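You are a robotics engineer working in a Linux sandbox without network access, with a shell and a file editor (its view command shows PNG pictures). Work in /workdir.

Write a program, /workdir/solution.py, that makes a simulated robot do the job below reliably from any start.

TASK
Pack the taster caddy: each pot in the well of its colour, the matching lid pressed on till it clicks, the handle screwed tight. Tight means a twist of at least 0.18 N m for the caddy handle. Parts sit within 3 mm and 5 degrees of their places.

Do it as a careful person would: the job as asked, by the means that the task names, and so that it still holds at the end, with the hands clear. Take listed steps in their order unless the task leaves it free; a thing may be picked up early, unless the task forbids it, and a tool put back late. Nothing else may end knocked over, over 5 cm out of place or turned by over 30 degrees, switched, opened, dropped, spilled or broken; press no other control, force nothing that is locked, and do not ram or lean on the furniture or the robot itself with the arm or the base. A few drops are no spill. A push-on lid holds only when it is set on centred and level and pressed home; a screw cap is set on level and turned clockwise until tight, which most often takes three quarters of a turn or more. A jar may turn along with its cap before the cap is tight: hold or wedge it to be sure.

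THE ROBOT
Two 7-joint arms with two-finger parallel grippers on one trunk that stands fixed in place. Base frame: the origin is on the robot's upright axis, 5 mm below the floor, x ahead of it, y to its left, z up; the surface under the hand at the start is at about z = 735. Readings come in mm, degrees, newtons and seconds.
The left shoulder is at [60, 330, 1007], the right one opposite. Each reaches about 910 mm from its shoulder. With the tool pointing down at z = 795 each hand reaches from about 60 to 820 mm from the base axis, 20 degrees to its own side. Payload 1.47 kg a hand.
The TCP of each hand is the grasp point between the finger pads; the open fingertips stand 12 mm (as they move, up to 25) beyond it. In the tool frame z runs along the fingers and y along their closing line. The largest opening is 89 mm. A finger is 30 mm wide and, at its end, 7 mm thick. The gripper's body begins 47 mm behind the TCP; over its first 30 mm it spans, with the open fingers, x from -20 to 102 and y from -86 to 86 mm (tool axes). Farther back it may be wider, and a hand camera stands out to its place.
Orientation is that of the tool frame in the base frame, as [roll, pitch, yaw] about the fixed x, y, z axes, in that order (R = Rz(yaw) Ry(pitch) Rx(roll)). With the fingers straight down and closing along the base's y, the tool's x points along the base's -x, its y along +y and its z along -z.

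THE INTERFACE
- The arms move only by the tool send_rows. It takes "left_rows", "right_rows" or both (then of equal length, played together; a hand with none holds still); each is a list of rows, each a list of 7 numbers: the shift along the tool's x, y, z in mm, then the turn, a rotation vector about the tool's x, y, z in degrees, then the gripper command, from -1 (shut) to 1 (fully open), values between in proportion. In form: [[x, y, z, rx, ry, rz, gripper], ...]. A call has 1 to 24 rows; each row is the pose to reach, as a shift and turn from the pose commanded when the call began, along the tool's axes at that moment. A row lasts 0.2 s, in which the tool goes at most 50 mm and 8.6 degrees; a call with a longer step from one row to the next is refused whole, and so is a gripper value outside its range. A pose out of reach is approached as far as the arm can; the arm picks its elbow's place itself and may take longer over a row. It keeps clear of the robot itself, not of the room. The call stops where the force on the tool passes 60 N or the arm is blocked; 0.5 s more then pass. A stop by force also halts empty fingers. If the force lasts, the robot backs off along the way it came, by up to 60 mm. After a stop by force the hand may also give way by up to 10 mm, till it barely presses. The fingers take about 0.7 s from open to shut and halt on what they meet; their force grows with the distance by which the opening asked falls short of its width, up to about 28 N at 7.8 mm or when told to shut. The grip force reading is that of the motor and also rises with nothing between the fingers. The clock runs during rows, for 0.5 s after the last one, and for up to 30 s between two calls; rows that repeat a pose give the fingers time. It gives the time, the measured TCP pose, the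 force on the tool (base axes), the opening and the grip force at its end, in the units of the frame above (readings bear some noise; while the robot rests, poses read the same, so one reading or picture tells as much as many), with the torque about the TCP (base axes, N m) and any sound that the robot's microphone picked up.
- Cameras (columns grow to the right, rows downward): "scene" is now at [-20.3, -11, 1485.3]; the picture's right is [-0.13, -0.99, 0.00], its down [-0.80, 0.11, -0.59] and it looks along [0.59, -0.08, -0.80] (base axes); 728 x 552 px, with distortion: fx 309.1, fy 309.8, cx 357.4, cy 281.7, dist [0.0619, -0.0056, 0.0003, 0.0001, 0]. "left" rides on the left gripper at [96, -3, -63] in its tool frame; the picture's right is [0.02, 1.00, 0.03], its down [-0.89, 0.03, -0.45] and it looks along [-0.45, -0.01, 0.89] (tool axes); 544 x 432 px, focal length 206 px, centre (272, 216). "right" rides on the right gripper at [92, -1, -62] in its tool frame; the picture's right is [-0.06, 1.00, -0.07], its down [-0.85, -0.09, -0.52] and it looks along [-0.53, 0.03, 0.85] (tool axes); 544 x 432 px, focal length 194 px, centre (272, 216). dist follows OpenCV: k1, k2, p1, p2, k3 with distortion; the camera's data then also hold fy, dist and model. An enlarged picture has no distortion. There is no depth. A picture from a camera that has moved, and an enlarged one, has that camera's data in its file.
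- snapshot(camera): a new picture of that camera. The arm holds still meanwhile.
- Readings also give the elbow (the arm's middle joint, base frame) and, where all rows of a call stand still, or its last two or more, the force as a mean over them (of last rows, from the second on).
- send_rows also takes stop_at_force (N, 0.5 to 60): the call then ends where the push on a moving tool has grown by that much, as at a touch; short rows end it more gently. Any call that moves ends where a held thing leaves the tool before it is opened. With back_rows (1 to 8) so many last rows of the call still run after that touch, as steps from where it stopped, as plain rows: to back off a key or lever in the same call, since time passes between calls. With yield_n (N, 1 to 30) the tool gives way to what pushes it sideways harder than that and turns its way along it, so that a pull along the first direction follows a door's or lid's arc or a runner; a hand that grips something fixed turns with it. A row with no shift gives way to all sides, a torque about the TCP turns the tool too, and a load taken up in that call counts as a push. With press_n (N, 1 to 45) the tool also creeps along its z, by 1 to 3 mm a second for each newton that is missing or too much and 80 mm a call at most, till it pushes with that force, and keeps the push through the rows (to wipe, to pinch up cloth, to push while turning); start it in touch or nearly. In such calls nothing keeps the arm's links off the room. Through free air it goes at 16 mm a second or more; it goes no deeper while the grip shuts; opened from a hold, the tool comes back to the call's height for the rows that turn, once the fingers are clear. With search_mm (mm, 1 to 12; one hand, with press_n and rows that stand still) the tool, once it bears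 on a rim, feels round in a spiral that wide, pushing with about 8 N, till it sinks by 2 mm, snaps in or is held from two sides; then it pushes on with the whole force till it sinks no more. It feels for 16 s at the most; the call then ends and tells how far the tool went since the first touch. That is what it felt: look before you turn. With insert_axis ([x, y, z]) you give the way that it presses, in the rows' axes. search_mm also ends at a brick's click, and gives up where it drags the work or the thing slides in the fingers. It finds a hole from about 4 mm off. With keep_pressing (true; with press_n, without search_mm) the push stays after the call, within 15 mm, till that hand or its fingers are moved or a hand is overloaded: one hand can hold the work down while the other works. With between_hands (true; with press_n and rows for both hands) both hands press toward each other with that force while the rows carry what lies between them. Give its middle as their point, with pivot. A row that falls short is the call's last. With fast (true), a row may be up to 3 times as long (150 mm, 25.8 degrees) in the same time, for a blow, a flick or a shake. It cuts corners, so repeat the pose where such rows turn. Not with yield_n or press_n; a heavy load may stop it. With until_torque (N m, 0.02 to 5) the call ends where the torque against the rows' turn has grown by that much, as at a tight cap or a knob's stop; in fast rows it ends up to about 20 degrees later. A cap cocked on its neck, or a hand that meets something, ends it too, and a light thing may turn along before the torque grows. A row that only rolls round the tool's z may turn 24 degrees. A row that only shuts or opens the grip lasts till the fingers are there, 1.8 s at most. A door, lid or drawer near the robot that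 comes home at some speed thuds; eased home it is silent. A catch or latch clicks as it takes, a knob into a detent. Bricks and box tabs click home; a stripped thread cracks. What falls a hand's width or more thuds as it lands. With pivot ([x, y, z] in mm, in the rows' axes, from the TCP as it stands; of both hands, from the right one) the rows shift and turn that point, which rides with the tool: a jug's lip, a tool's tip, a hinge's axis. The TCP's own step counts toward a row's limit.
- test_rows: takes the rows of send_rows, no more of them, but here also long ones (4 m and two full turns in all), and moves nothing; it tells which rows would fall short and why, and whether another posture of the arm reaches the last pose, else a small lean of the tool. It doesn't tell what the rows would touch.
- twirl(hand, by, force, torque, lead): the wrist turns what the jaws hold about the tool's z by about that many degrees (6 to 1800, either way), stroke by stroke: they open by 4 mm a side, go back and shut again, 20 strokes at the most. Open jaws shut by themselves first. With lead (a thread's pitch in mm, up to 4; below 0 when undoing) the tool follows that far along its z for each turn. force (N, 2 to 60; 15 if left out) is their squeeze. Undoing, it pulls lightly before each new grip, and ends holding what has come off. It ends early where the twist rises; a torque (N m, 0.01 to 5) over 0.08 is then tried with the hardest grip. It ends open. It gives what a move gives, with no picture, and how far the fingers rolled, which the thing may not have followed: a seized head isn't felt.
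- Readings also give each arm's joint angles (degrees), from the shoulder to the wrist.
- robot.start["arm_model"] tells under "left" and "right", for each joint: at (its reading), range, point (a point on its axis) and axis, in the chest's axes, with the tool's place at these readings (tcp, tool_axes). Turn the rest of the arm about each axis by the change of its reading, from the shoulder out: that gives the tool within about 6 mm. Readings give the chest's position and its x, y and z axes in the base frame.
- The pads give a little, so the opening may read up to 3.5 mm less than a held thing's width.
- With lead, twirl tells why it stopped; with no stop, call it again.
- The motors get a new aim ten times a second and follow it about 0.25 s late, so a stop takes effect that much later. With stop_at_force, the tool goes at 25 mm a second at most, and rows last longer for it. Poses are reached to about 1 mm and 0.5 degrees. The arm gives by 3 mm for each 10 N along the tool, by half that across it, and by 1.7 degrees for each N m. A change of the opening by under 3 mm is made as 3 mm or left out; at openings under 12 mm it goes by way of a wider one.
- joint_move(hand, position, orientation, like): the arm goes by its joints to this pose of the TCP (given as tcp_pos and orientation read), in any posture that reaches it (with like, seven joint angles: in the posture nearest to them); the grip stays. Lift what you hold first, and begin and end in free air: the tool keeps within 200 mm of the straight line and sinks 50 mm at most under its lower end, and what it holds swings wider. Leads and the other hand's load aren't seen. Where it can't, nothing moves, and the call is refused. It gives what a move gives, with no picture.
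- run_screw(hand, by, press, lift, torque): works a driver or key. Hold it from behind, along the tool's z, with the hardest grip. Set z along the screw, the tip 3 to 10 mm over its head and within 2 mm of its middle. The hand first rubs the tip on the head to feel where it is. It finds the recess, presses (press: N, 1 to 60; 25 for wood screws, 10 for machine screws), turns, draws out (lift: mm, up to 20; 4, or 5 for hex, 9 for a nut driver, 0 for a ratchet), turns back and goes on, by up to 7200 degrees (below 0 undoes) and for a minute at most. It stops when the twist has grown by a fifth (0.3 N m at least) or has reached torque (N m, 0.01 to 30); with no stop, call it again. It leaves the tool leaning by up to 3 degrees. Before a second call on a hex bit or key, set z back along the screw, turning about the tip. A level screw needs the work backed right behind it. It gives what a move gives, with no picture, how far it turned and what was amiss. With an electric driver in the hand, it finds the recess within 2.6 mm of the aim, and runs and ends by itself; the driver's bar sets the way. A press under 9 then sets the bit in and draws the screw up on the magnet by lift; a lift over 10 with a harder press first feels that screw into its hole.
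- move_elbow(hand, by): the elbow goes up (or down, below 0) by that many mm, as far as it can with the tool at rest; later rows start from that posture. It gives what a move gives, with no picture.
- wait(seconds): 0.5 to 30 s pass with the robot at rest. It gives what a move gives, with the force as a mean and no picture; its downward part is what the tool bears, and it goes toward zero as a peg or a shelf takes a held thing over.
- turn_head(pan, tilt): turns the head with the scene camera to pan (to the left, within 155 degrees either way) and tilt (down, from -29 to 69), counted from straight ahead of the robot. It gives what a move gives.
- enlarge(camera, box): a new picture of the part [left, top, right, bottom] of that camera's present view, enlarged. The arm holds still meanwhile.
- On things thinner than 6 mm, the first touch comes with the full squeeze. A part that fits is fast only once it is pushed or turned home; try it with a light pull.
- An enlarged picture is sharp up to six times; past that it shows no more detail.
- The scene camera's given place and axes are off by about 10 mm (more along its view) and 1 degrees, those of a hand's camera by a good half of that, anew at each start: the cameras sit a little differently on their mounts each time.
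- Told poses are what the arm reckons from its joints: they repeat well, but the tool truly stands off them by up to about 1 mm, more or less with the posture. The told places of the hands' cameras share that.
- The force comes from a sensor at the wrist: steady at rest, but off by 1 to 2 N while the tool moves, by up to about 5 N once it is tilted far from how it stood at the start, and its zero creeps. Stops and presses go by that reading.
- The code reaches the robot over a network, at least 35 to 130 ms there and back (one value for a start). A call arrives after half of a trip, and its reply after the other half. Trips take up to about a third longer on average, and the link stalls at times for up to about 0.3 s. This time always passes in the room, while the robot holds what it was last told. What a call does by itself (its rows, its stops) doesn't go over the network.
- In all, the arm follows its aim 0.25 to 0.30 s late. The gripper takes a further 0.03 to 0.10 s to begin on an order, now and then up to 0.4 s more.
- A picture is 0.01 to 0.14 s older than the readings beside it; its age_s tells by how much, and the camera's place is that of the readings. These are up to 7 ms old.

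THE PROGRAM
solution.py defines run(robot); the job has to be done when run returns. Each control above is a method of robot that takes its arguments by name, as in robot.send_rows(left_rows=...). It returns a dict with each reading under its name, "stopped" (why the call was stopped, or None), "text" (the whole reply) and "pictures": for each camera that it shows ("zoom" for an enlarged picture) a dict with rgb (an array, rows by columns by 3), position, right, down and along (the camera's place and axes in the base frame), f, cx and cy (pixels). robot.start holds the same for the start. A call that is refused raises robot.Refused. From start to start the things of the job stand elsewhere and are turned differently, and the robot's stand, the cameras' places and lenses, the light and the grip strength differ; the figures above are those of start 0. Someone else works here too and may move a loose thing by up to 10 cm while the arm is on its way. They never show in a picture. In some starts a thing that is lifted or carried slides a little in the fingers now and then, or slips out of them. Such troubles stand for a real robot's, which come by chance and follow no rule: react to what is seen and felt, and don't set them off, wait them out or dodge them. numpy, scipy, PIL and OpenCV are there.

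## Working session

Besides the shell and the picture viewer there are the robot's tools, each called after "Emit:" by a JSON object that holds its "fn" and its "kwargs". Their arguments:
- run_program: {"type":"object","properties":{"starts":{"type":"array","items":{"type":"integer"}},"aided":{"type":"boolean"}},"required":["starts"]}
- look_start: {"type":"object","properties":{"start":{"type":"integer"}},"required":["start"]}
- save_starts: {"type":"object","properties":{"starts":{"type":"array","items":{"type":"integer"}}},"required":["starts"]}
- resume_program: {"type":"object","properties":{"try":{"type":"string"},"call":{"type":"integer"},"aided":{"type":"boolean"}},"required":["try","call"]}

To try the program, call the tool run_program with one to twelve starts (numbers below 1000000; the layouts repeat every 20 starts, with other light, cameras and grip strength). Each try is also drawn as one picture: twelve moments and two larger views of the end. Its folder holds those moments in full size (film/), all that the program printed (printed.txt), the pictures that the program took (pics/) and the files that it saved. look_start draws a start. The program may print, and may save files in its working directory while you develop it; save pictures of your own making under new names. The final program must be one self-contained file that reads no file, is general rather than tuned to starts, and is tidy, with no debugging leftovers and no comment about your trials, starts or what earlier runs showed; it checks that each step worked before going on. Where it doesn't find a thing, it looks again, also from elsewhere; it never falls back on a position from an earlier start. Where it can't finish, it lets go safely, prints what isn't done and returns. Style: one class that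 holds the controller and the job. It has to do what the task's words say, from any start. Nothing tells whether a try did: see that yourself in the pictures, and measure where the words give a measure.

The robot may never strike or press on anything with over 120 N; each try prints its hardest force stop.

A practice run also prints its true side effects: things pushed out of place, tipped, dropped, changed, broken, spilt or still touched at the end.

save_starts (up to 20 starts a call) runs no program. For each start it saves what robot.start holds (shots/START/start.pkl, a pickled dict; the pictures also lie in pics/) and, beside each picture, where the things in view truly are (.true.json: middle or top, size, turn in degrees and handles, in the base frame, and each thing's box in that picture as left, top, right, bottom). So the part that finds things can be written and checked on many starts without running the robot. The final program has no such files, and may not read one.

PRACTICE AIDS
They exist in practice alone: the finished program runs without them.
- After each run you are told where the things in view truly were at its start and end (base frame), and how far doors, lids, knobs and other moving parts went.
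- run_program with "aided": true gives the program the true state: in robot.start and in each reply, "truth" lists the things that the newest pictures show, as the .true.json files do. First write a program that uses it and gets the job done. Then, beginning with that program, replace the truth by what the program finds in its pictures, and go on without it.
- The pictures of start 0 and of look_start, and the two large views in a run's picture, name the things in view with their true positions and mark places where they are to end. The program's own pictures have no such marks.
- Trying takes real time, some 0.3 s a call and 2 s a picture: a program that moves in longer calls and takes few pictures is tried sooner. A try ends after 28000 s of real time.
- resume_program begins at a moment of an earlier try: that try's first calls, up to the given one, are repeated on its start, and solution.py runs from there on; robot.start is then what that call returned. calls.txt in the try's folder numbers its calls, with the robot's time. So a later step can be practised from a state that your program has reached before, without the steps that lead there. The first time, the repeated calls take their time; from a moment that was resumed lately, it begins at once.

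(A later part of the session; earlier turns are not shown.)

```bash
cd /workdir && cat src/30_motion.py src/50_plan.py
```

```text
    """Finds the kit, moves the arms and packs the caddy. A step that fails raises RuntimeError."""

    def __init__(self, robot):
        self.robot, self.state = robot, robot.start
        self.sounds = []
        self.opening = dict.fromkeys(SIDE, FULL_OPENING)
        self.parked = set()
        self.mounts = {}
        for hand in SIDE:
            view, (place, axes) = picture_view(robot.start["pictures"][hand]), self.pose(hand)
            self.mounts[hand] = moved(view, eye=(view.eye - place) @ axes, axes=axes.T @ view.axes)
        self.scene = None
        self.camera_error, self.palette = {}, {}
        self.level, self.caddy, self.wells, self.leaflet, self.boards = ROUGH_LEVEL, None, {}, None, []
        self.parts, self.packed, self.fallen, self.silent, self.inspected = {}, set(), {}, set(), []
        self.laid, self.misses = set(), Counter()
        self.held, self.tare = None, np.zeros(3)

    # ------------------------------------------------------------------ moving

    def note(self, reply):
        """Keep the readings and the sounds of a reply."""
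        self.state = reply
        self.sounds += [line for line in reply["text"].splitlines() if line.startswith("heard")]
        return reply

    def pose(self, hand):
        axes = Rotation.from_euler("xyz", self.state[hand + "_orientation"], degrees=True).as_matrix()
        return np.array(self.state[hand + "_tcp_pos"], float), axes

    def send(self, hand, poses, **options):
        """One call that takes the tool through the given poses. Gives why it stopped, if it did."""
        here, axes = self.pose(hand)
        grip = float(np.clip(2 * self.opening[hand] / FULL_OPENING - 1, -1, 1))
        rows = [[*((p - here) @ axes).tolist(), *turn_vector(axes.T @ r).tolist(), grip] for p, r in poses]
        reply = self.note(self.robot.send_rows(**{hand + "_rows": rows}, **options))
        gone = "left the tool" in (reply["stopped"] or "")
        if self.held and (gone or not self.is_gripping(hand, self.held.grip)):
            self.note(self.robot.wait(seconds=1))
            if not self.is_gripping(hand, self.held.grip):
                self.lose_hold()
        return None if gone else reply["stopped"]

    def is_gripping(self, hand, grip):
        return abs(self.state[hand + "_width"] - grip.width + 1) < 4.5 and self.state[hand + "_grasp_force"] > 1.5

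    def lose_hold(self):
        held, self.held = self.held, None
        self.fallen[name_of(held)] = self.pose(held.hand)[0]
        self.set_opening(held.hand, held.grip.opening)
        raise RuntimeError(f"the {name_of(held)} slipped out of the fingers")

    def move(self, hand, pose, step=30.0, within=2.5):
        """Go straight to a pose through free air."""
        for _ in range(6):
            self.send(hand, straight_way(hand, self.pose(hand), pose, step)[:24])
            here, axes = self.pose(hand)
            off = np.linalg.norm(here - pose[0]), np.linalg.norm(turn_vector(axes.T @ pose[1]))
            if off[0] < within and off[1] < 1.5:
                return
        if off[0] > 4 or off[1] > 3:
            raise RuntimeError(f"the {hand} hand didn't get where it was sent")

    def feel(self, hand, pose, force=3.0, step=2.0):
        """Go slowly towards a pose until the tool touches something. Tells whether it did."""
        step = max(step, np.linalg.norm(pose[0] - self.pose(hand)[0]) / 23.5)
        return bool(self.send(hand, straight_way(hand, self.pose(hand), pose, step)[:24], stop_at_force=force))

    def press(self, hand, force, rows=6, **options):
        """Push straight down with a force, drawing the hand in by as much as the push spreads the arm."""
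        place, axes = self.pose(hand)
        more = force - (self.state[hand + "_wrist_force"][2] - self.tare[2])
        pose = place + ARM_SPREAD * more * heading(bearing(SHOULDER[hand] - place)), axes
        self.send(hand, [pose] * rows, press_n=force, insert_axis=(-axes[2]).tolist(), **options)

    def set_opening(self, hand, opening):
        """Open or shut the fingers where they are."""
        if abs(opening - self.opening[hand]) > 0.5:
            self.opening[hand] = opening
            self.send(hand, [self.pose(hand)])

    def room(self, points, skip=None):
        """How far points are from the caddy, the leaflet and all parts but the one named."""
        gaps = [distance_to(item, points) for item in [self.caddy, *self.parts.values()]
                if item and name_of(item) != skip]
        if self.leaflet:
            gaps.append(distance_to_leaflet(self.leaflet, points) - (6 if "scene" in self.camera_error else 40))
        return np.min([np.full(points.shape[:-1], 1000.0), *gaps], axis=0)

    def gaps(self, poses, balls, skip=None):
        """At each pose, the least gap from balls that ride on the tool to the things, and to the ground."""
        points = np.array([place + balls[:, :3] @ axes.T for place, axes in poses])
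        ground = self.level + BOARD_THICKNESS * (inside_boards(self.boards, points) > -7)
        return (self.room(points, skip) - balls[:, 3]).min(1), (points[..., 2] - balls[:, 3] - ground).min(1)

    def rise(self, hand):
        """Draw the empty hand up until it is above the things round it."""
        pose, balls = self.pose(hand), hand_balls(self.opening[hand])
        for by in max(self.level + SAFE_HEIGHT - lowest(pose, balls), 0) + np.arange(0, 90, 10):
            if self.gaps([raised(pose, by)], balls)[0][0] > 22:
                break
        if by > 3:
            self.move(hand, raised(pose, by), step=15, within=8)

    def refuge(self, hand, pose, by):
        """A pose above the given one, drawn in as far as the arm's reach needs."""
        place, axes = raised(pose, by)
        inward = heading(bearing(SHOULDER[hand] - place))
        for pull in range(0, 200, 10):
            if posture(hand, place + pull * inward, axes)[1] > 5 and self.gaps(
                    [(place + pull * inward, axes)], np.array([[0, 0, -75, 120]]))[0][0] > 15:
                return place + pull * inward, axes
        return place, axes

    def travel(self, hand, pose):
        """Take the empty hand to a pose by its joints, by a higher way where the direct one isn't clear."""
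        self.rise(hand)
        balls = hand_balls(self.opening[hand])
        least = min(self.gaps([self.pose(hand), pose], balls)[0].min() - 4, 20)
        routes = []
        for by in (0, 40, 100, 170):
            stops = [self.refuge(hand, end, by) for end in (self.pose(hand), pose) if by] + [pose]
            joints = [np.array(self.state[hand + "_joint angles"])] + [posture(hand, *stop)[0] for stop in stops]
            way = [pose_of(hand, q) for a, b in zip(joints, joints[1:]) for q in np.linspace(a, b, 25)]
            things, ground = self.gaps(way, balls)
            routes.append((min(things.min() - least, ground.min() - SAFE_HEIGHT + 18, 0), stops, joints[1:]))
        _, stops, joints = max(routes, key=lambda route: route[0])
        self.parked.discard(hand)
        for (place, axes), like in zip(stops, joints):
            orientation = Rotation.from_matrix(axes).as_euler("xyz", degrees=True)
            try:
                self.note(self.robot.joint_move(hand=hand, position=place.tolist(),
                                                orientation=orientation.tolist(), like=like.tolist()))
            except self.robot.Refused:
                self.move(hand, (place, axes))
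            if np.linalg.norm(self.pose(hand)[0] - place) > 10:
                raise RuntimeError(f"the {hand} arm was stopped on its way")

    def park(self, hands):
        """Take hands out to their sides, clear of the work and of the head's sight."""
        for hand in hands:
            if hand not in self.parked:
                self.travel(hand, (np.array([250.0, 690 * SIDE[hand], 1030]), pointing_down(170 * SIDE[hand])))
                self.parked.add(hand)

    def bring(self, hand, pose):
        """Bring a hand to the work, with the other one out of its way."""
        self.park([other for other in SIDE if other != hand])
        self.travel(hand, pose)

    def hop(self, stops):
        """The poses on a way through some stops, each raised just enough for the held part to clear all things."""
        held, load = self.held, hull(self.held)
        balls = np.vstack([hand_balls(held.grip.width), np.c_[load, np.zeros(len(load))]])
        way = stops[:1] + [pose for a, b in zip(stops, stops[1:]) for pose in straight_way(held.hand, a, b, 20)]
        steps, lifts = np.arange(len(way)), np.zeros(len(way))
        low = steps
        while len(low) and lifts.max() < 140:
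            things, ground = self.gaps([raised(way[k], lifts[k]) for k in low], balls, name_of(held))
            low = low[(things < 16) | (ground < 10)]
            lifts[low] += 6
        lifts = (lifts - 16 * (np.abs(steps[:, None] - steps) - 1).clip(0)).max(1)
        return [raised(pose, lift) for pose, lift in zip(way, lifts)], lifts

    def carry(self, pose):
        """Take the held part to a pose, or to above it, on a way that is short, low and easy for the arm."""
        hand, start = self.held.hand, raised(self.pose(self.held.hand), 15)
        middle, side = (start[0] + pose[0]) / 2, heading(bearing(pose[0] - start[0]) + 90)
        straight = straight_way(hand, start, pose, 20)
        detours = [[], joint_way(hand, start, pose)]
        detours += [[(middle + by * side, straight[len(straight) // 2][1])] for by in (50, -50, 100, -100)]
        detours += [[(middle - back * AHEAD, axes) for _, axes in (start, pose)] for back in (60, 140)]
        routes = []
        for detour in detours:
            way, lifts = self.hop([start, *detour, pose])
            eases = [posture(hand, *stop)[1] for stop in way]
            lack = min(min(eases) + 5, min(eases) - min(eases[0], eases[-1], 9) + 3, 139 - lifts.max(), 0)
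            routes.append((1000 * lack - lifts.sum() - 30 * len(way), way))
        way = max(routes, key=lambda route: route[0])[1]
        self.move(hand, way[0], step=10, within=5)
        for k in range(1, len(way), 24):
            self.send(hand, way[k:k + 24])
        self.move(hand, way[-1], within=5)

    # ------------------------------------------------------------------ picking and placing

    def stances(self, hand, part, grip, lift):
        """The ways to have a grip round a part, best first, each with its merit and its margin."""
        options = []
        for spun in spins(part, grip):
            pose = holding(spun, grip)
            joints, ease = posture(hand, *pose)
            if ease > 0:
                ease = min(ease, posture(hand, *raised(pose, lift))[1] + 3)
                options += [SimpleNamespace(part=spun, pose=pose, roll=joints[6], ease=ease)] * bool(ease > 0)
        if not options:
            return []
        balls = np.vstack([hand_balls(grip.opening), hand_balls(grip.width)])
        things, ground = (gap.reshape(-1, 3).min(1) for gap in self.gaps(
            [raised(option.pose, by) for option in options for by in (0, 15, 35)], balls, name_of(part)))
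        for option, gap, height in zip(options, things, ground):
            option.margin = min(gap - 1, 3 * height)
            option.merit = min(gap, 8) + min(gap, 20) / 6 + min(option.ease, 25) / 8 + 8 * min(option.margin, 0)
            option.merit -= 20 * is_lying(part) * abs(option.pose[1][2, 1])
        return sorted(options, key=lambda option: -option.merit)

    def plan(self, part, goals, hands=SIDE):
        """The best hand, grip and stances for taking a part to one of some goals, or None."""
        plans, name = [], name_of(part)
        for hand, grip in product(hands, grips_for(part, all(map(is_upright, goals)))):
            if plans and 29 - grip.cost < max(plan.merit for plan in plans):
                continue
            picks = self.stances(hand, part, grip, 80)
            places = [stance for goal in goals if picks for stance in self.stances(hand, goal, grip, 60)]
            roll = self.state[hand + "_joint angles"][6]
            for pick, place in product(picks, places):
                effort = (abs(pick.roll - place.roll) / 90 + np.linalg.norm(place.part.place - part.place) / 120
                          + (1.5 if hand in self.parked else abs(pick.roll - roll) / 150))
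                plans.append(SimpleNamespace(name=name, hand=hand, grip=grip, pick=pick, place=place, goals=goals,
                                             merit=pick.merit + place.merit - grip.cost - effort,
                                             margin=min(pick.margin, place.margin)))
        return max(plans, key=lambda plan: plan.merit, default=None)

    def measure(self, plan, views, half):
        """Measure a plan's part and its near neighbours in close views. Gives a new plan, if there is one."""
        part = self.recognise(plan.hand, self.parts[plan.name], views, half)
        if not part:
            self.fallen[plan.name] = plan.pick.part.place
            raise RuntimeError(f"the {plan.name} isn't where it was seen")
        for other in self.beside(part):
            if name_of(other) not in self.packed and distance_to(other, hull(part)).min() < 30:
                self.recognise(plan.hand, other, views[:1], 9)
        plan = self.plan(part, plan.goals, [plan.hand])
        return plan if plan and plan.margin > -4 else None

    def hover(self, plan):
        """The pose from which the hand comes down round a part."""
        place, axes = plan.pick.pose
        top = max(self.level + SAFE_HEIGHT, hull(plan.pick.part)[:, 2].max() + 24)
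        way = across(UP, axes[:, 1])
        return place + way * (top - lowest(plan.pick.pose, hand_balls(plan.grip.opening))) / way[2], axes

    def pick_up(self, plan):
        """Look at a part from two sides and grip it. Gives the plan as it was carried out."""
        hand, roll = plan.hand, plan.pick.roll
        aside = (65, 110, 45, 150)[self.misses[plan.name] % 4]
        self.misses[plan.name] += 1
        views = [self.look_from(hand, plan.pick.part, 55, roll - aside * np.sign(roll + 0.1), 200)]
        rough = self.measure(plan, views, 30)
        if rough:
            self.bring(hand, self.hover(rough))
            self.set_opening(hand, rough.grip.opening)
        part = self.parts[plan.name]
        views.append(self.look(hand, [part], 20) if rough else self.look_from(hand, part, 20, roll, 200))
        plan = self.measure(plan, views, 9)
        if not plan:
            raise RuntimeError(f"the fingers can't get at the {name_of(part)}")
        part = in_frame(plan.pick.part, self.close_on(plan))
        self.held = moved(part, place=part.place * [1, 0, 1], hand=hand, grip=plan.grip)
        del self.misses[plan.name]
        return plan

    def close_on(self, plan):
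        """Come down round a thing and grip it. Gives the tool's pose before the fingers shut."""
        hand, grip, pose = plan.hand, plan.grip, plan.pick.pose
        here, hover = self.pose(hand), self.hover(plan)
        if angle(here[1][:, 2], hover[1][:, 2]) > 25 or np.linalg.norm(here[0] - hover[0]) > 40:
            self.bring(hand, hover)
        self.opening[hand] = grip.opening
        self.move(hand, hover, within=1.5)
        self.tare = np.array(self.state[hand + "_wrist_force"])
        for _ in range(2):
            touched = self.feel(hand, pose, force=4.5, step=5)
            if touched or np.linalg.norm(self.pose(hand)[0] - pose[0]) < 0.8:
                break
        reached = self.pose(hand)
        if np.linalg.norm(reached[0] - pose[0]) > 3:
            raise RuntimeError(f"the fingers met something on their way to the {plan.name}")
        self.set_opening(hand, grip.shut)
        self.note(self.robot.wait(seconds=0.5))
        if not self.is_gripping(hand, grip):
            self.set_opening(hand, grip.opening)
            raise RuntimeError(f"the fingers didn't close on the {plan.name}")
        return reached

    def aim(self, goal):
        """The tool's pose, near its present turn, that has the part at a goal, as it is held now."""
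        held, axes = self.held, self.pose(self.held.hand)[1]
        stances = self.stances(held.hand, goal, moved(held.grip, axes=held.axes.T, anchor=held.place, height=0), 25)
        if not stances or stances[0].margin < -4:
            raise RuntimeError(f"the {name_of(held)} has slid too far in the fingers")
        return max(stances, key=lambda stance: stance.merit - np.linalg.norm(turn_vector(axes.T @ stance.pose[1])) / 8).pose

    def line_up(self, plan, above):
        """Bring the held part over its seat, by looking at it and at the caddy in the same picture."""
        hand = plan.hand
        self.carry(raised(plan.place.pose, above + 12))
        for _ in range(4):
            part = from_frame(self.held, self.pose(hand))
            view = self.look(hand, [part, self.caddy], 8)
            self.check_hold(view)
            self.see_caddy(hand, view)
            pose, here = raised(self.aim(self.seat(part)), above), self.pose(hand)
            off = pose[0] - here[0]
            if np.linalg.norm(off[:2]) > 8 or np.linalg.norm(turn_vector(here[1].T @ pose[1])) > 8:
                self.carry(raised(pose, 12))
                continue
            self.move(hand, pose, step=10, within=0.6)
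            if -off[2] < 20:
                return raised(pose, -above)
        raise RuntimeError(f"the {plan.name} doesn't stay over its seat")

    def release(self):
        """Take the load off the held part and open the fingers."""
        held, hand = self.held, self.held.hand
        self.parts[name_of(held)] = from_frame(held, self.pose(hand))
        self.unload(hand)
        self.held = None
        if is_lying(self.parts[name_of(held)]):
            self.set_opening(hand, held.grip.width + 4)
            self.note(self.robot.wait(seconds=2))
        self.set_opening(hand, held.grip.opening)

    def unload(self, hand):
        """Ease off a downward push, till the hand barely presses."""
        for _ in range(4):
            push = self.state[hand + "_wrist_force"][2] - self.tare[2]
            if push < 4:
                break
            self.send(hand, [raised(self.pose(hand), 0.3 * (push - 2))])

    def set_down(self, goal, pose):
        """Put the held part down at a goal, with the tool in about the given pose."""
        hand = self.held.hand
        self.carry(raised(pose, 20))
        self.check_hold(self.look(hand, [from_frame(self.held, self.pose(hand))], 15))
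        self.tare = np.array(self.state[hand + "_wrist_force"])
        pose = self.aim(goal)
        if np.linalg.norm(turn_vector(self.pose(hand)[1].T @ pose[1])) > 8:
            self.carry(raised(pose, 20))
        self.move(hand, raised(pose, max(self.pose(hand)[0][2] - pose[0][2], 15)))
        if self.feel(hand, raised(pose, 8), force=4.5, step=5) or not self.feel(hand, raised(pose, -12), step=1):
            raise RuntimeError(f"there is no room to put down the {name_of(goal)}")
        self.release()
        self.rise(hand)

    def free_places(self, part, lying):
        """A few ways for a part to stand or lie on a board, well away from its edges and from other things."""
        spots = (grid(260, 440, 20) + [*self.caddy.place[:2], self.level + 20]).reshape(-1, 3)
        room = np.minimum(self.room(spots, name_of(part)), inside_boards(self.boards, spots) + 10)
        reach = np.min([np.linalg.norm(spots - shoulder, axis=1) for shoulder in SHOULDER.values()], axis=0)
        merit = room.clip(None, 100) - np.abs(reach - 560) / 8 - np.linalg.norm(spots - part.place, axis=1) / 20
        chosen = []
        for k in np.argsort(-merit):
            if room[k] > (66 if lying else 40) and all(np.linalg.norm(spots[k] - spot) > 70 for spot in chosen):
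                chosen.append(spots[k])
        rest = resting(part, self.level + BOARD_THICKNESS, SHAPES[part.kind]["lying"] if lying else 0)
        return [moved(rest, place=np.r_[spot[:2], rest.place[2]], axes=turn(UP, yaw) @ rest.axes)
                for spot in chosen[:5] for yaw in (range(0, 360, 20) if lying else [0])]
```

```bash
cd /workdir && cat src/40_look.py
```

```text
    # ------------------------------------------------------------------ looking

    def enlarged(self, camera, view, points):
        """An enlarged picture of the part of a camera's view that holds some points."""
        pixels = project(view, points)
        low = np.clip(pixels.min(0), 0, view.size - 60)
        box = np.r_[low, np.clip(pixels.max(0), low + 60, view.size)].astype(int).tolist()
        view = picture_view(self.robot.enlarge(camera=camera, box=box)["pictures"]["zoom"])
        return corrected(view, self.camera_error.get(camera, np.zeros(6)))

    def look(self, hand, things, margin):
        """A hand camera's view of some things, taken once the arm has come to rest."""
        self.note(self.robot.wait(seconds=0.5))
        (place, axes), mount = self.pose(hand), self.mounts[hand]
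        points = np.vstack([hull(item) + margin * shift for item in things for shift in (AHEAD, -AHEAD, LEFT, -LEFT)])
        view = self.enlarged(hand, moved(mount, eye=place + axes @ mount.eye, axes=axes @ mount.axes), points)
        width = self.state[hand + "_width"]
        view.screens = [(place + axes @ [x, side * (width / 2 + 7), finger_length(width) - 39], axes[:, 2], 40, 9)
                        for x in (-9, 9) for side in (-1, 1)]
        return view

    def look_from(self, hand, item, margin, roll, distance=220, forward=28, aside=0, lean=0):
        """Go to where a hand's camera has a thing at a distance and in a direction, and look at it.

        roll is the wrist's last joint, roughly; lean tips the hand sideways."""
        outward, side = bearing(item.place - SHOULDER[hand]), SIDE[hand]
        sight = turn(AHEAD, aside) @ turn(LEFT, -forward) @ UP
        balls, choices = hand_balls(self.opening[hand]), []
        for out, more in product(range(-10, 60, 5), (0, 20, -20, 45, -45, 90, -90)):
            axes = leaning(outward, out) @ leaning(outward + 90 * side, lean) @ pointing_down(
                outward + 180 + side * (roll + more))
            pose = item.place - axes @ (self.mounts[hand].eye + distance * sight), axes
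            pose = raised(pose, max(self.level + SAFE_HEIGHT - lowest(pose, balls), 0))
            lack = min(posture(hand, *pose)[1] - 6, self.gaps([pose], balls)[0][0] - 24, 0)
            choices.append((10 * lack - abs(out) - abs(more) / 2, pose))
        self.bring(hand, max(choices, key=lambda choice: choice[0])[1])
        return self.look(hand, [item], margin)

    def overview(self):
        """Enlarged pictures of the whole work from the head, with the arms out of sight."""
        self.park(SIDE)
        if not self.scene:
            self.note(self.robot.turn_head(pan=0, tilt=52))
            self.scene = picture_view(self.robot.snapshot(camera="scene")["pictures"]["scene"])
        return [self.enlarged("scene", self.scene, [650, y, self.level] + CORNERS * [420, 260, 0])
                for y in (370, -370, 0)]

    def calibrate(self, hand):
        """Measure the caddy and the error of a hand's camera on each other. The first hand to
        do it also finds the size of the kit, and the height of the work by touch."""
        first = not self.camera_error
        views = [self.look_from(hand, self.caddy, 45 if first else 12, -150, 230, 15, 25)]
        caddy = self.caddy
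        if first:
            guesses = [moved(caddy, scale=caddy.scale * size) for size in np.arange(0.88, 1.14, 0.04)]
            seen = best_first([fit(guess, views, (8, 5, 3, 2), (30, 30, 0, 2, 2, 5, 10))
                               for guess in peaks(guesses, views, (66, 66), 6, 5)])[0]
            caddy = moved(caddy, place=seen.place, scale=(seen.scale + caddy.scale) / 2)
        views += [self.look_from(hand, caddy, 20 if first else 12, *stance) for stance in CALIBRATION_STANCES]
        freedom = np.array((30, 30, 10, 0, 0, 10, 4) if first else (1, 1, 0.3, 0, 0, 0.2, 0))
        caddy = calibrate_on(caddy, views, freedom)
        self.check_fit(caddy, views)
        if first:
            self.caddy, self.level = caddy, caddy.place[2] - CADDY_HEIGHT * caddy.scale
            caddy = moved(caddy, place=np.r_[caddy.place[:2], self.touch_caddy(hand)])
            caddy = calibrate_on(caddy, views, freedom * [1, 1, 0.02, 0, 0, 1, 0.5])
            self.check_fit(caddy, views)
            self.caddy, self.level = caddy, caddy.place[2] - CADDY_HEIGHT * caddy.scale
        self.camera_error[hand] = caddy.camera_error
        self.wells, self.palette[hand] = read_rings(caddy, [corrected(view, caddy.camera_error) for view in views])

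    def check_fit(self, caddy, views):
        if min(match(caddy, [corrected(view, caddy.camera_error)], others=())[0] for view in views) < 0.55:
            raise RuntimeError("the caddy isn't in the same place in all views")

    def touch_caddy(self, hand):
        """The height of the caddy's top, felt with the fingertips between two wells."""
        caddy = self.caddy
        spots = [caddy.place + caddy.scale * caddy.axes @ heading(yaw) * 66 for yaw in range(0, 360, 90)]
        pose = self.poise(hand, min(spots, key=lambda spot: np.linalg.norm(spot - SHOULDER[hand])), 12)
        touched = self.feel(hand, raised(pose, -11), force=2.5, step=1.0)
        height = lowest(self.pose(hand), hand_balls(self.state[hand + "_width"]))
        self.rise(hand)
        self.set_opening(hand, FULL_OPENING)
        if not touched or abs(height - caddy.place[2]) > 8:
            raise RuntimeError("the caddy's top wasn't felt where it was seen")
        return height

    def poise(self, hand, spot, above, yaws=range(0, 360, 15)):
        """Hold the shut fingertips above a spot. Gives the pose in which they would touch it."""
        balls, choices = hand_balls(SHUT_OPENING), []
        for tilt, yaw in product((0, 10, -10, 20, -20, 30, 40), yaws):
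            axes = pointing_down(yaw) @ turn(LEFT, tilt)
            pose = spot - axes @ [-15 * np.sign(tilt), 0, finger_length(SHUT_OPENING)], axes
            joints, ease = posture(hand, *raised(pose, 30))
            gap = self.gaps([raised(pose, 12)], balls)[0][0]
            roll = abs(joints[6] - self.state[hand + "_joint angles"][6])
            choices.append((3 * min(ease, 10) + 5 * min(gap, 10) - abs(tilt) - roll / 30, pose))
        pose = max(choices, key=lambda choice: choice[0])[1]
        self.rise(hand)
        self.set_opening(hand, SHUT_OPENING)
        self.bring(hand, raised(pose, max(self.level + SAFE_HEIGHT - spot[2], 24)))
        self.move(hand, raised(pose, above), step=12, within=1.5)
        return pose

    def get_bearings(self):
        """Find the caddy and the leaflet, and calibrate all three cameras on the caddy."""
        self.camera_error, self.level = {}, ROUGH_LEVEL
        plan = plan_view(self.overview(), self.level)
        caddy = find_caddy([plan], self.level)
        if caddy.score < 0.55:
            raise RuntimeError("the caddy isn't in sight")
        self.caddy = caddy
        self.see_leaflet(plan)
        for hand in sorted(SIDE, key=lambda hand: np.linalg.norm(caddy.place - SHOULDER[hand])):
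            self.calibrate(hand)
        views = self.overview()
        seen, eye = find_caddy([plan_view(views, self.level)], self.level), views[0].eye
        shift = self.caddy.place - eye - (seen.place - eye) * self.caddy.scale / seen.scale
        error = np.r_[shift @ views[0].axes, 0, 0, 0]
        fitted = fit(self.caddy, [corrected(view, error) for view in views], (6, 4, 2, 1.5),
                     (0,) * 7 + SCENE_CAMERA_DOUBT)
        if fitted.score < 0.55 or angle(seen.place - eye, caddy.place - eye) > 0.3:
            raise RuntimeError("the caddy has moved")
        self.camera_error["scene"] = error + fitted.camera_error
        views = [corrected(view, self.camera_error["scene"]) for view in views]
        self.palette["scene"] = read_rings(self.caddy, views)[1]
        return views

    def see_leaflet(self, plan):
        leaflet = find_leaflet(plan, self.level, self.caddy)
        self.leaflet = leaflet if leaflet.score > 0.06 else self.leaflet

    def seat(self, part):
        """A part as it is to end."""
        corner = self.wells.get(part.colour, np.zeros(3))
        local = WELL_PITCH * corner + SHAPES[part.kind]["seat"] * UP
        return moved(part, place=self.caddy.place + self.caddy.scale * self.caddy.axes @ local, axes=np.eye(3))

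    def follow_caddy(self, views, others):
        """Find the caddy anew in some views, and with it what is packed. Tells whether it was seen."""
        caddy = relocate_caddy(self.caddy, views, 8, others)
        if caddy.score < CADDY_SCORE:
            caddy = relocate_caddy(self.caddy, views, 130, [self.parts[name_of(self.held)]] if self.held else (), 42)
            if caddy.score < CADDY_SCORE - 0.03 * min(len(self.packed), 4):
                return False
        self.caddy = caddy
        self.parts.update({name: self.seat(self.parts[name]) for name in self.packed})
        return True

    def see_caddy(self, hand, view):
        """Follow the caddy in a hand's view, or else in a wider one."""
        others = list(self.parts.values())
        if not self.follow_caddy([view], others) and not self.follow_caddy([self.look(hand, [self.caddy], 130)], others):
            raise RuntimeError("the caddy isn't where it was")

    def survey(self, views=None):
        """Find all loose parts from the head, and with the hands' cameras where that leaves a doubt."""
        plan = plan_view(views or self.overview(), self.level)
        self.follow_caddy([plan], [self.parts[name] for name in self.packed])
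        self.see_leaflet(plan)
        for colour in COLOURS:
            if f"{colour} pot" in self.packed and f"{colour} lid" not in self.packed:
                self.check_well(self.parts[f"{colour} pot"], plan)
        before, self.inspected = self.parts, []
        self.parts = {name: part for name, part in before.items() if part.measured and name not in self.fallen}
        self.search(plan, "scene", (grid(400, 600, 200)[1:] + 480 * AHEAD).reshape(-1, 3))
        self.boards = find_boards(plan, self.level, self.caddy, self.parts.values(), self.palette["scene"])
        for (ahead, aside, roll), hand in product(SEARCH_STANCES, SIDE):
            if self.doubtful():
                spot = np.r_[self.caddy.place[:2] + [ahead, aside * SIDE[hand]], self.level]
                view = self.look_from(hand, moved(self.caddy, place=spot), 130, roll, 340, 15)
                self.search(view, hand, spot + 100 * CORNERS)
        for name in set(map(name_of, self.doubtful())) - set(self.parts):
            self.fallen.setdefault(name, before.get(name, self.caddy).place)

    def check_well(self, pot, view):
        """Whether a view shows a pot in its well. If not, it is to be looked for."""
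        if fit(self.seat(pot), [view], (2, 1.5, 1), (1, 1, 1, 1, 1, 0), self.beside(pot)).score > 0.28:
            return True
        self.packed.discard(name_of(pot))
        self.fallen[name_of(pot)] = self.seat(pot).place
        return False

    def certain(self):
        return [part for name, part in self.parts.items()
                if name not in self.fallen and (part.measured or part.rating > SURE_RATING)]

    def doubtful(self):
        return [part for part in kit(self.caddy) if name_of(part) not in map(name_of, self.certain())]

    def could_rest(self, guess, aloft=False):
        """Whether a part could rest like this: before the leaflet, and over the caddy or else beside it."""
        foot = np.r_[guess.place[:2], self.level]
        before = not self.leaflet or distance_to_leaflet(self.leaflet, foot) > 0
        return before and (distance_to(self.caddy, foot) < 15 if aloft else distance_to(self.caddy, foot) > 3)

    def search(self, view, camera, spots):
        """Look for the doubtful parts in a view, round some spots."""
        wanted, known, found = self.doubtful(), self.certain(), []
        for kind in sorted({part.kind for part in wanted}):
            alike = [part for part in wanted if part.kind == kind]
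            for tilt in SHAPES[kind]["usual"]:
                guesses = list(filter(self.could_rest, rough_places(alike[0], self.level + 6, tilt, view, spots)))
                found += [item for part in alike for item in sightings(part, guesses, 7, view, self.palette[camera], known)]
        for item in surest_first(found):
            name = name_of(item)
            if item.rating > LEAST_RATING and not any(name == name_of(other) or clashes(item, other, view) for other in known):
                known.append(item)
                self.parts[name] = surest_first([item, self.parts.get(name, item)])[0]
        for part in wanted:
            if name_of(part) in self.fallen:
                any(map(self.inspect, self.traces(part, view, camera, spots)))

    def traces(self, part, view, camera, spots):
        """Yields the likeliest few places of a fallen part in a view, however it may have come to rest."""
        caddy, known, name = self.caddy, self.certain(), name_of(part)
        found = [self.parts.pop(name)] if name in self.parts else []
        yield from [item for item in found if item.rating > SURE_RATING]
        bare = unexplained(view, [caddy, *known])
        for tilt in SHAPES[part.kind]["fallen"]:
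            low = rough_places(part, self.level + 5, tilt, bare, spots)
            high = [guess for up in (-8, 10, 40)
                    for guess in rough_places(part, caddy.place[2] + up * caddy.scale, tilt, bare, [caddy.place])]
            for guesses in (filter(self.could_rest, low), [guess for guess in high if self.could_rest(guess, True)]):
                found += sightings(part, guesses, 3, bare, self.palette[camera], known)
        found.append(rated(refit(self.seat(part), [view], known, 1), [view], self.palette[camera], known))
        found = [moved(item, rating=item.rating - np.linalg.norm(item.place - self.fallen[name]) / 1000) for item in found]
        yield from spread_out([item for item in surest_first(found) if item.rating > TRACE_RATING], 40, 2)
        below = moved(part, place=np.r_[self.fallen[name][:2], self.level + 24])
        yield below if self.could_rest(below) else moved(below, place=below.place + CADDY_HEIGHT * UP)

    def inspect(self, guess):
        """Look from three sides at a place where a fallen part may be. Tells whether it is there."""
        name, others = name_of(guess), self.certain()
        if any(name_of(other) == name and np.linalg.norm(other.place - guess.place) < 20 for other in self.inspected):
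            return False
        self.inspected.append(guess)
        self.parts[name] = guess
        hand = nearer_hand(guess.place)
        views = [self.look_from(hand, guess, 45, *stance) for stance in INSPECTION_STANCES]
        del self.parts[name]
        found = fallen_part(guess, views, self.palette[hand], others, self.caddy)
        if found.rating > LEAST_RATING:
            self.parts[name] = moved(found, measured=True)
            del self.fallen[name]
        return name in self.parts

    def beside(self, part):
        return [other for name, other in self.parts.items() if name != name_of(part)]

    def recognise(self, hand, part, views, half):
        """Measure a part in close views. Gives None unless the latest view shows it."""
        others = self.beside(part)
        found = pin_down(part, views, half, others)[0]
        if views[1:]:
            found = moved(oriented(found, views, others), measured=True)
        elif found.kind != "handle" and found.axes[:, 2] @ part.axes[:, 2] < 0:
            found = turned_over(found)
        latest = moved(found, score=match(found, views[-1:], others=others)[0])
        found = moved(found, rating=rated(latest, views, self.palette[hand], others).rating)
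        if found.rating < LEAST_RATING - 0.1 * (not is_upright(found)) - 0.1 * (self.misses[name_of(part)] > 2):
            return None
        if angle(found.axes[:, 2], UP) < 3.5:
            found.axes = np.eye(3)
        self.parts[name_of(part)] = found
        return found

    def check_hold(self, view):
        """Measure how the held part sits in the fingers now."""
        held, pose = self.held, self.pose(self.held.hand)
        guesses = [from_frame(moved(held, axes=turn(LEFT, tilt) @ held.axes, place=held.grip.anchor + turn(LEFT, tilt)
                                    @ (held.place - held.grip.anchor)), pose) for tilt in range(-18, 19, 3)]
        shifts = grid(14, 14, 2).reshape(-1, 3) @ pose[1].T[[0, 2, 1]]
        for guess in guesses:
            scores = match(guess, [view], shifts, 1.0, ())
            guess.place, guess.score = guess.place + shifts[scores.argmax()], scores.max()
        expected = from_frame(held, pose)
        stayed = fit(expected, [view], (2, 1.5, 1, 1), (1, 1, 0.15, 0.1, 0.1, 0))
        slid = best_first([fit(guess, [view], (3, 2, 1.2, 1), (8, 1, 8, 1, 10, 0))
                           for guess in [expected] + best_first(guesses)[:4]])[0]
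        found = slid if slid.score > stayed.score + 0.1 else stayed
        if held.kind == "pot" and self.state[held.hand + "_grasp_force"] < 5 and found.score < 0.25:
            self.lose_hold()
        self.held, self.parts[name_of(held)] = in_frame(found, pose), found
```

```bash
cd /workdir && cat src/12_arm.py src/20_vision.py src/22_ground.py src/23_grips.py
```

```text
def posture(hand, place, axes):
    """The elbow-up joint angles for a pose, and its ease: how far the arm stays inside its limits."""
    z, side = axes[:, 2], SIDE[hand]
    forearm = heading(bearing(place - SHOULDER[hand]))
    for _ in range(10):
        out = unit(across(forearm, z))
        wrist = place - HAND_LENGTH * z - WRIST_OFFSET * out - SHOULDER[hand]
        span, yaw, slope = np.linalg.norm(wrist), bearing(wrist), angle(wrist, UP)
        upper = slope - corner(span, UPPER_ARM, FOREARM) - UPPER_ARM_KINK
        lower = slope + corner(span, FOREARM, UPPER_ARM) + FOREARM_KINK
        forearm = leaning(yaw, -lower) @ UP
        unsettled = angle(out, across(forearm, z))
        if unsettled < 0.5:
            break
    bend = angle(forearm, z) * np.sign(forearm @ out)
    twist = signed_angle(heading(yaw + 90), np.cross(forearm, z), forearm)
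    roll = signed_angle(out, axes[:, 0], -z)
    ease = min(UPPER_ARM + FOREARM - 8 - span, span - 200, 166 - abs(roll), bend - 14, 100 - abs(twist),
               90 - 30 * unsettled)
    return np.array([-side * yaw, upper, 0, lower - upper, -side * twist, bend, side * roll]), ease


def pose_of(hand, joints):
    """The tool's pose at some joint angles."""
    side = SIDE[hand]
    upper = turn(UP, -side * joints[0]) @ turn(LEFT, joints[1]) @ turn(UP, -side * joints[2])
    lower = upper @ turn(LEFT, joints[3])
    wrist = lower @ turn(UP, -side * joints[4]) @ turn(LEFT, joints[5])
    place = (SHOULDER[hand] + UPPER_ARM * upper @ turn(LEFT, UPPER_ARM_KINK) @ UP
             + FOREARM * lower @ turn(LEFT, -FOREARM_KINK) @ UP + wrist @ [-WRIST_OFFSET, 0, HAND_LENGTH])
    return place, wrist @ turn(UP, 180 - side * joints[6])


def straight_way(hand, start, end, step):
    """Poses on the straight way from one pose to another, rolling round the side that the wrist allows."""
    yaws, leans, rolls = [], [], []
    for place, axes in (start, end):
        yaws.append(bearing(-swing(axes[:, 2], -UP) @ axes[:, 0]))
        leans.append(turn_vector(pointing_down(yaws[-1]).T @ axes))
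        joints = posture(hand, place, axes)[0]
        rolls.append(SIDE[hand] * (joints[6] - joints[0]))
    roll = (yaws[1] - yaws[0] + 180) % 360 - 180
    length = np.linalg.norm(end[0] - start[0])
    if abs(roll) > 10 or length > 150:
        roll += 360 * round((rolls[1] - rolls[0] - roll) / 360)
    count = int(max(length / step, np.hypot(roll, np.linalg.norm(leans[1] - leans[0])) / 6.5)) + 1
    return [(start[0] + k * (end[0] - start[0]),
             pointing_down(yaws[0] + k * roll) @ turn(leans[0] + k * (leans[1] - leans[0])))
            for k in np.arange(1, count + 1) / count]


def joint_way(hand, start, end):
    """A few poses between two others, on the way along which all joints turn evenly."""
    return [pose_of(hand, joints) for joints in np.linspace(posture(hand, *start)[0], posture(hand, *end)[0], 8)[1:-1]]


def nearer_hand(place):
    return "left" if place[1] > 0 else "right"


def raised(pose, by):
    return pose[0] + by * UP, pose[1]


def finger_length(opening):
    """How far the fingertips stand beyond the TCP."""
    return np.interp(opening, [0, 20, 35, 50, 62, 75, 89], [24.1, 25.2, 24.5, 22.8, 20.5, 17.4, 12.2])


def hand_balls(opening):
    """Balls (x, y, z, radius) in the tool's frame that fill the fingers, the hand's body and its camera."""
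    y, z = opening / 2, finger_length(opening)
    half = [(x, y + 3.5, z - 3.5, 3.6) for x in (-12.5, -6, 0, 6, 12.5)]
    half += [(x, y + 7, z - back, 7) for x in (-9, 0, 9) for back in (13, 22, 31, 40)]
    half += [(0, y + 10, z - 54, 15), (0, y + 35, z - 76, 17), (0, 28, -70, 25), (-10, 12, -110, 48)]
    middle = [(0, 0, -70, 25), (92, 0, -75, 26), (60, 0, -105, 14), (0, 0, -175, 48), (0, 0, -245, 60)]
    return np.vstack([half, np.array(half) * [1, -1, 1, 1], middle])


def lowest(pose, balls):
    """The height of the lowest point of some balls that ride on the tool."""
    return (pose[0][2] + balls[:, :3] @ pose[1][2] - balls[:, 3]).min()


def make_view(rgb, eye, axes, f, centre):
    """A picture with its pinhole camera. screens are cylinders, such as fingers, that block the sight."""
    log = np.log(rgb + 25)
    return SimpleNamespace(rgb=rgb, tone=1.6 * log - log.mean(2, keepdims=True), fields={}, screens=[], f=f,
                           eye=np.array(eye, float), axes=axes, size=np.array(rgb.shape[1::-1]), centre=centre)


def picture_view(picture):
    u, _, v = np.linalg.svd(np.array([picture["right"], picture["down"], picture["along"]]).T)
    return make_view(cv2.GaussianBlur(picture["rgb"].astype(np.float32), (0, 0), 0.8), picture["position"],
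                     u @ v, picture["f"], np.array([picture["cx"], picture["cy"]]) - 0.5)


def plan_view(views, level):
    """Joins views from one eye into one that looks straight down, a pixel to a mm at the given level."""
    eye = views[0].eye
    x, y = np.meshgrid(np.arange(*WORK_X), np.arange(*WORK_Y), indexing="ij")
    points = np.dstack([x, y, np.full(x.shape, level)])
    rgb = np.zeros(points.shape, np.float32)
    for view in views:
        pixels = project(view, points)
        rgb = np.where(framed(view, pixels)[..., None], sample(view.rgb, pixels), rgb)
    axes = np.array([[0.0, 1, 0], [1, 0, 0], [0, 0, -1]])
    return make_view(rgb, eye, axes, eye[2] - level, np.array([eye[1] - WORK_Y[0], eye[0] - WORK_X[0]]))


def cylinders(item, grown, which="opaque"):
    """The opaque or the solid cylinders of a part."""
    s, axis = item.scale, item.axes[:, 2]
    return [(item.place + axis * s * (low + high) / 2, axis, s * (high - low) / 2 + grown, s * radius + grown)
            for low, high, radius in SHAPES[item.kind][which]]


def in_sight(points, view, others):
    """Which points lie in a picture, not hidden by the fingers or by other parts."""
    seen = framed(view, project(view, points))
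    for screen in view.screens + [c for other in others for c in cylinders(other, 1.0)]:
        seen &= ~hidden(points, view.eye, screen)
    return seen


def outline(item, view, spacing, others=None):
    """The points and tangents of a thing's edges that face a camera; given other parts, only those in sight."""
    if item.kind == "caddy":
        curves = [segment(a * CADDY_HALF, b * CADDY_HALF, spacing) for a, b in zip(CORNERS, np.roll(CORNERS, 1, 0))]
        ring, tangents = circle(0, RING_OUTER, spacing)
        curves += [(ring + WELL_PITCH * corner, tangents) for corner in CORNERS]
    else:
        shape, eye = SHAPES[item.kind], (view.eye - item.place) @ item.axes / item.scale
        curves = [circle(height, radius, spacing) for height, radius in shape["circles"]]
        for (h0, r0), (h1, r1) in shape["sides"]:
            graze = (r0 + (r1 - r0) * (eye[2] - h0) / (h1 - h0)) / np.hypot(*eye[:2])
            for side in (-1, 1) if abs(graze) < 0.95 else ():
                out = heading(bearing(eye) + side * np.degrees(np.arccos(graze)))
                curves.append(segment(r0 * out + h0 * UP, r1 * out + h1 * UP, spacing))
    points = np.vstack([c[0] for c in curves]) @ item.axes.T * item.scale + item.place
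    tangents = np.vstack([c[1] for c in curves]) @ item.axes.T
    seen = np.ones(len(points), bool) if others is None else in_sight(points, view, others)
    for screen in cylinders(item, -0.4) if item.kind in SHAPES else ():
        seen &= ~hidden(points, view.eye, screen)
    return points[seen], tangents[seen]


def match(item, views, shifts=np.zeros((1, 3)), slack=0.3, others=None):
    """How well a thing's outline lies on edges, give or take slack mm, at each of some shifts."""
    total, count, spacing = np.zeros(len(shifts)), 0, np.clip(4 * slack, 2, 8)
    for view in views:
        points, tangents = outline(item, view, spacing, others)
        if len(points) < 8:
            continue
        wanted = doubled(normals(view, points, tangents))
        field = edge_field(view, slack * view.f / abs((item.place - view.eye) @ view.axes[:, 2]))
        local, steps = ((v @ view.axes).astype(np.float32) for v in (points - view.eye, shifts))
        for i in range(0, len(shifts), 2000):
            x, y, z = (steps[i:i + 2000, None, k] + local[:, k] for k in range(3))
            zoom, (cx, cy) = np.float32(view.f) / np.maximum(z, 1), np.float32(view.centre)
            found = cv2.remap(field, x * zoom + cx, y * zoom + cy, cv2.INTER_LINEAR)
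            agreement = found[..., 0] * wanted[:, 0] + found[..., 1] * wanted[:, 1]
            total[i:i + 2000] += agreement.clip(-0.3, 1).sum(1)
        count += len(points)
    return total / max(count, LEAST_OUTLINE / spacing)


def fit(item, views, spans, freedom, others=(), prior=None):
    """Pull a thing's outline onto the nearest edges, searching the given spans (mm) in turn.

    freedom holds the expected errors, zero for fixed, of the shift (3) and turn (3) in the axes of
    the prior and, to calibrate, of the size in percent and the camera's shift (3) and turn (3).
    Gives the fitted thing, with its score and with the camera's error."""
    prior = prior or item
    sigma = np.r_[freedom, np.zeros(13 - len(freedom))]
    free = np.flatnonzero(sigma)
    x = np.r_[(item.place - prior.place) @ prior.axes,
              Rotation.from_matrix(prior.axes.T @ item.axes).as_rotvec(degrees=True), np.zeros(7)]

    def posed(x):
        return moved(item, place=prior.place + prior.axes @ x[:3], axes=prior.axes @ turn(x[3:6]),
                     scale=item.scale * (1 + x[6] / 100))

    def misses(x, pairs):
        at = posed(x)
        return np.concatenate([
            ((project(corrected(view, x[7:]), at.place + local @ at.axes.T * at.scale) - edge) * normal).sum(1) * pixel
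            for view, local, edge, normal, pixel in pairs])

    for span in spans:
        at, pairs, weights = posed(x), [], []
        for view in views:
            seen_from = corrected(view, x[7:])
            points, tangents = outline(at, seen_from, 2.0, others)
            if len(points) < 8:
                continue
            pixel = (at.place - view.eye) @ view.axes[:, 2] / view.f
            edge, normal, weight = nearest_edges(seen_from, points, tangents, max(span / pixel, 1.5))
            pairs.append((view, (points - at.place) @ at.axes / at.scale, edge, normal, pixel))
            weights.append(weight)
        for _ in range(3 if pairs else 0):
            miss = misses(x, pairs)
            slopes = np.array([misses(x + 0.01 * np.eye(13)[k], pairs) - miss for k in free]).T * 100
            weight = np.concatenate(weights) / (1 + (3 * miss / span) ** 2)
            x[free] -= np.linalg.solve(slopes.T @ (slopes * weight[:, None]) + np.diag(sigma[free] ** -2.0),
                                       slopes.T @ (weight * miss) + x[free] / sigma[free] ** 2)
    score = match(posed(x), [corrected(view, x[7:]) for view in views], others=others)[0]
    return moved(posed(x), score=score, camera_error=x[7:])


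def best_first(items):
    return sorted(items, key=lambda item: -item.score)


def peaks(guesses, views, half, step, keep, others=None):
    """The best matches of some guesses, each slid about by up to half (x, y)."""
    found = []
    shifts = grid(*half, step)
    for guess in guesses:
        score = match(guess, views, shifts.reshape(-1, 3), 0.5 * step, others).reshape(shifts.shape[:2])
        tops = np.argwhere(score >= cv2.dilate(score, np.ones((5, 5))))
        for i, j in tops[np.argsort(-score[tuple(tops.T)])[:keep]]:
            found.append(moved(guess, place=guess.place + shifts[i, j], score=score[i, j]))
    return best_first(found)[:keep]


def find_boards(plan, level, caddy, parts, palette):
    """The wooden boards beside the caddy, as rectangles with their half sides."""
    wood = chroma(cv2.blur(plan.rgb, (3, 3))).sum(2) > palette["wood"].sum() - 0.47
    covered = np.zeros(wood.shape, np.uint8)
    for item in [caddy, *parts]:
        cv2.fillConvexPoly(covered, silhouette(item, plan), 1)
    covered = cv2.dilate(covered, np.ones((9, 9)))
    wood = wood[tuple(ndimage.distance_transform_edt(covered, return_distances=False, return_indices=True))]
    labels, count = ndimage.label(ndimage.distance_transform_edt(wood) > 55)
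    boards = []
    for label in range(1, count + 1):
        middle, sides, yaw = cv2.minAreaRect(np.argwhere(labels == label).astype(np.int32))
        board = thing("board", np.add([*middle, level], [WORK_X[0], WORK_Y[0], 0]), 1, turn(UP, yaw))
        if np.linalg.norm(board.place - caddy.place) < 430 and min(sides) > 30 and max(sides) < 240:
            boards.append(moved(board, half=np.array(sides) / 2 + 54))
    return boards


def inside_boards(boards, points):
    """How far points lie inside the outline of any of the boards; below 0 outside."""
    depths = [(board.half - np.abs((points - board.place) @ board.axes)[..., :2]).min(-1) for board in boards]
    return np.max([np.full(points.shape[:-1], -1000.0), *depths], axis=0)


def distance_to_leaflet(leaflet, points):
    local = (points - leaflet.place) @ leaflet.axes
    return np.max([-local @ turn(LEFT, LEAFLET_LEAN)[:, 0], np.abs(local[..., 1]) - LEAFLET_HALF,
                   local[..., 2] - LEAFLET_HEIGHT], axis=0)


def hull(item):
    """Points on the outer edges of a part or the caddy."""
    if item.kind == "caddy":
        local = np.vstack([CADDY_HALF * CORNERS, CADDY_HALF * CORNERS - CADDY_HEIGHT * UP])
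    else:
        local = np.vstack([circle(height, radius, 9)[0] for *ends, radius in SHAPES[item.kind]["solid"] for height in ends])
    return item.place + item.scale * local @ item.axes.T


def relocate_caddy(caddy, views, half, others=(), swivel=0):
    """The caddy fitted anew on its table, within half mm and swivel degrees of where it was."""
    guesses = [moved(caddy, axes=turn(UP, yaw) @ caddy.axes) for yaw in range(-swivel, swivel + 1, 3)]
    return best_first([fit(guess, views, (4, 2.5, 1.5, 1), (20, 20, 0, 0, 0, 10), others)
                       for guess in [caddy] + peaks(guesses, views, (half, half), 4, 4, others)])[0]


def calibrate_on(caddy, views, freedom):
    """The caddy and a hand camera's error, fitted together to views from several sides."""
    guesses = [moved(caddy, place=caddy.place + up * UP, scale=caddy.scale * (1 + size / 100))
               for up in {-freedom[2], 0, freedom[2]} for size in {-freedom[6], 0, freedom[6]}]
    fits = []
    for error in 1.4 * np.vstack([np.zeros(6), np.eye(3, 6), -np.eye(3, 6)]) * HAND_CAMERA_DOUBT:
        shifted = [corrected(view, error) for view in views]
        for guess in [caddy] + peaks(guesses, shifted, (24, 24), 8, 2):
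            found = fit(guess, shifted, (12, 9, 7, 5, 3, 2, 1.2, 1.2), (*freedom, *HAND_CAMERA_DOUBT), prior=caddy)
            fits.append(moved(found, camera_error=found.camera_error + error))
    return best_first(fits)[0]


def grips_for(part, to_stand):
    """The ways to hold a part that is to end upright, or else lying.

    In each, the fingers are tilted about their closing line, and a point of theirs (across the
    finger, and back from its tip) lies at a height on the part's axis."""
    s, lying, upright = part.scale, is_lying(part), is_upright(part)
    if upright:
        ways = {"pot": [(tilt, 0, 12, up * s, abs(tilt) / 6 + up / 5 - 2)
                        for tilt in (0, 14, -14, 28, -28, 42) for up in (11, 20)],
                "lid": [(tilt, -7 * np.sign(tilt), 0, 1.3 - 6 * s + 0.14 * abs(tilt) + up, abs(tilt) / 4 + up ** 2 / 2.5)
                        for tilt in (0, 10, -10, 20, -20, 30) for up in (0, 2.5, 5.5)],
                "handle": [(0, 0, 18, 40 * s, 0)],
                "caddy": [(tilt, -7 * np.sign(tilt), 0, 2.5 + 0.14 * tilt, tilt / 4) for tilt in (0, 10, 20, 30)]}
    elif lying and to_stand:
        ways = {"pot": [(tilt, 0, 10, 10 * s, 0) for tilt in (-40, 50)],
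                "lid": [(tilt, -10 * np.sign(tilt), 0, 5 - 6 * s, 0) for tilt in (-32, 48)],
                "handle": [(-40, 0, 0, -12 * s, 0)]}
    elif lying:
        ways = {"pot": [(side * tilt, 0, back, 0, abs(tilt - 90) / 6 + 7 - back / 2)
                        for side in (-1, 1) for tilt in (55, 72, 90, 108, 125) for back in (14, 6)],
                "lid": [(tilt, 0, 8, 0, abs(abs(tilt) - 90) / 6) for tilt in (-115, -90, -65, 65, 90, 115)],
                "handle": [(tilt, 0, back, up * s, abs(up - 4) / 6 + 5 - back / 2)
                           for tilt in (-90, 90) for up in (4, -10, -24, 40, -42) for back in (10, 5)]}
    else:
        ways = {} if to_stand else {
            "pot": [(tilt, 0, 10, -10 * s, 0) for tilt in (140, -130)],
            "lid": [(tilt, 10 * np.sign(tilt), 0, 6 * s - 5, 0) for tilt in (148, -132)],
            "handle": [(140, 0, 0, 0, 0)]}
    grips = []
    for tilt, x, back, height, cost in ways.get(part.kind, ()):
        width = s * [width for start, width in WIDTHS[part.kind] if start * s < height][-1]
        for slack, more in ((28, 0), (22, 1)) if part.kind == "handle" and to_stand else ((16, 0), (7, 4)):
            grips.append(SimpleNamespace(
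                axes=pointing_down(0) @ turn(LEFT, tilt), anchor=np.array([x, 0, finger_length(width) - back]),
                height=height, width=width, opening=width + slack, cost=cost + more,
                shut=width - POT_SQUEEZE if part.kind == "pot" else 0))
    return grips


def holding(part, grip):
    """The tool's pose in which a grip holds a part."""
    axes = part.axes @ grip.axes
    return part.place + grip.height * part.axes[:, 2] - axes @ grip.anchor, axes


def spins(part, grip):
    """The part turned about its own axis in all the ways that let a grip come from above."""
    axes, yaws = part.axes, range(0, 360, 12)
    if is_lying(part):
        x = unit(across(-UP, axes[:, 2])) * np.sign(grip.axes[0, 2])
        axes, yaws = np.array([x, np.cross(axes[:, 2], x), axes[:, 2]]).T, SHAPES[part.kind]["rolls"]
    return [moved(part, axes=axes @ turn(UP, yaw)) for yaw in yaws]


def in_frame(part, pose):
    """A part's place and axes as seen from the tool."""
    return moved(part, place=(part.place - pose[0]) @ pose[1], axes=pose[1].T @ part.axes)


def from_frame(part, pose):
    return moved(part, place=pose[0] + pose[1] @ part.place, axes=pose[1] @ part.axes)
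```

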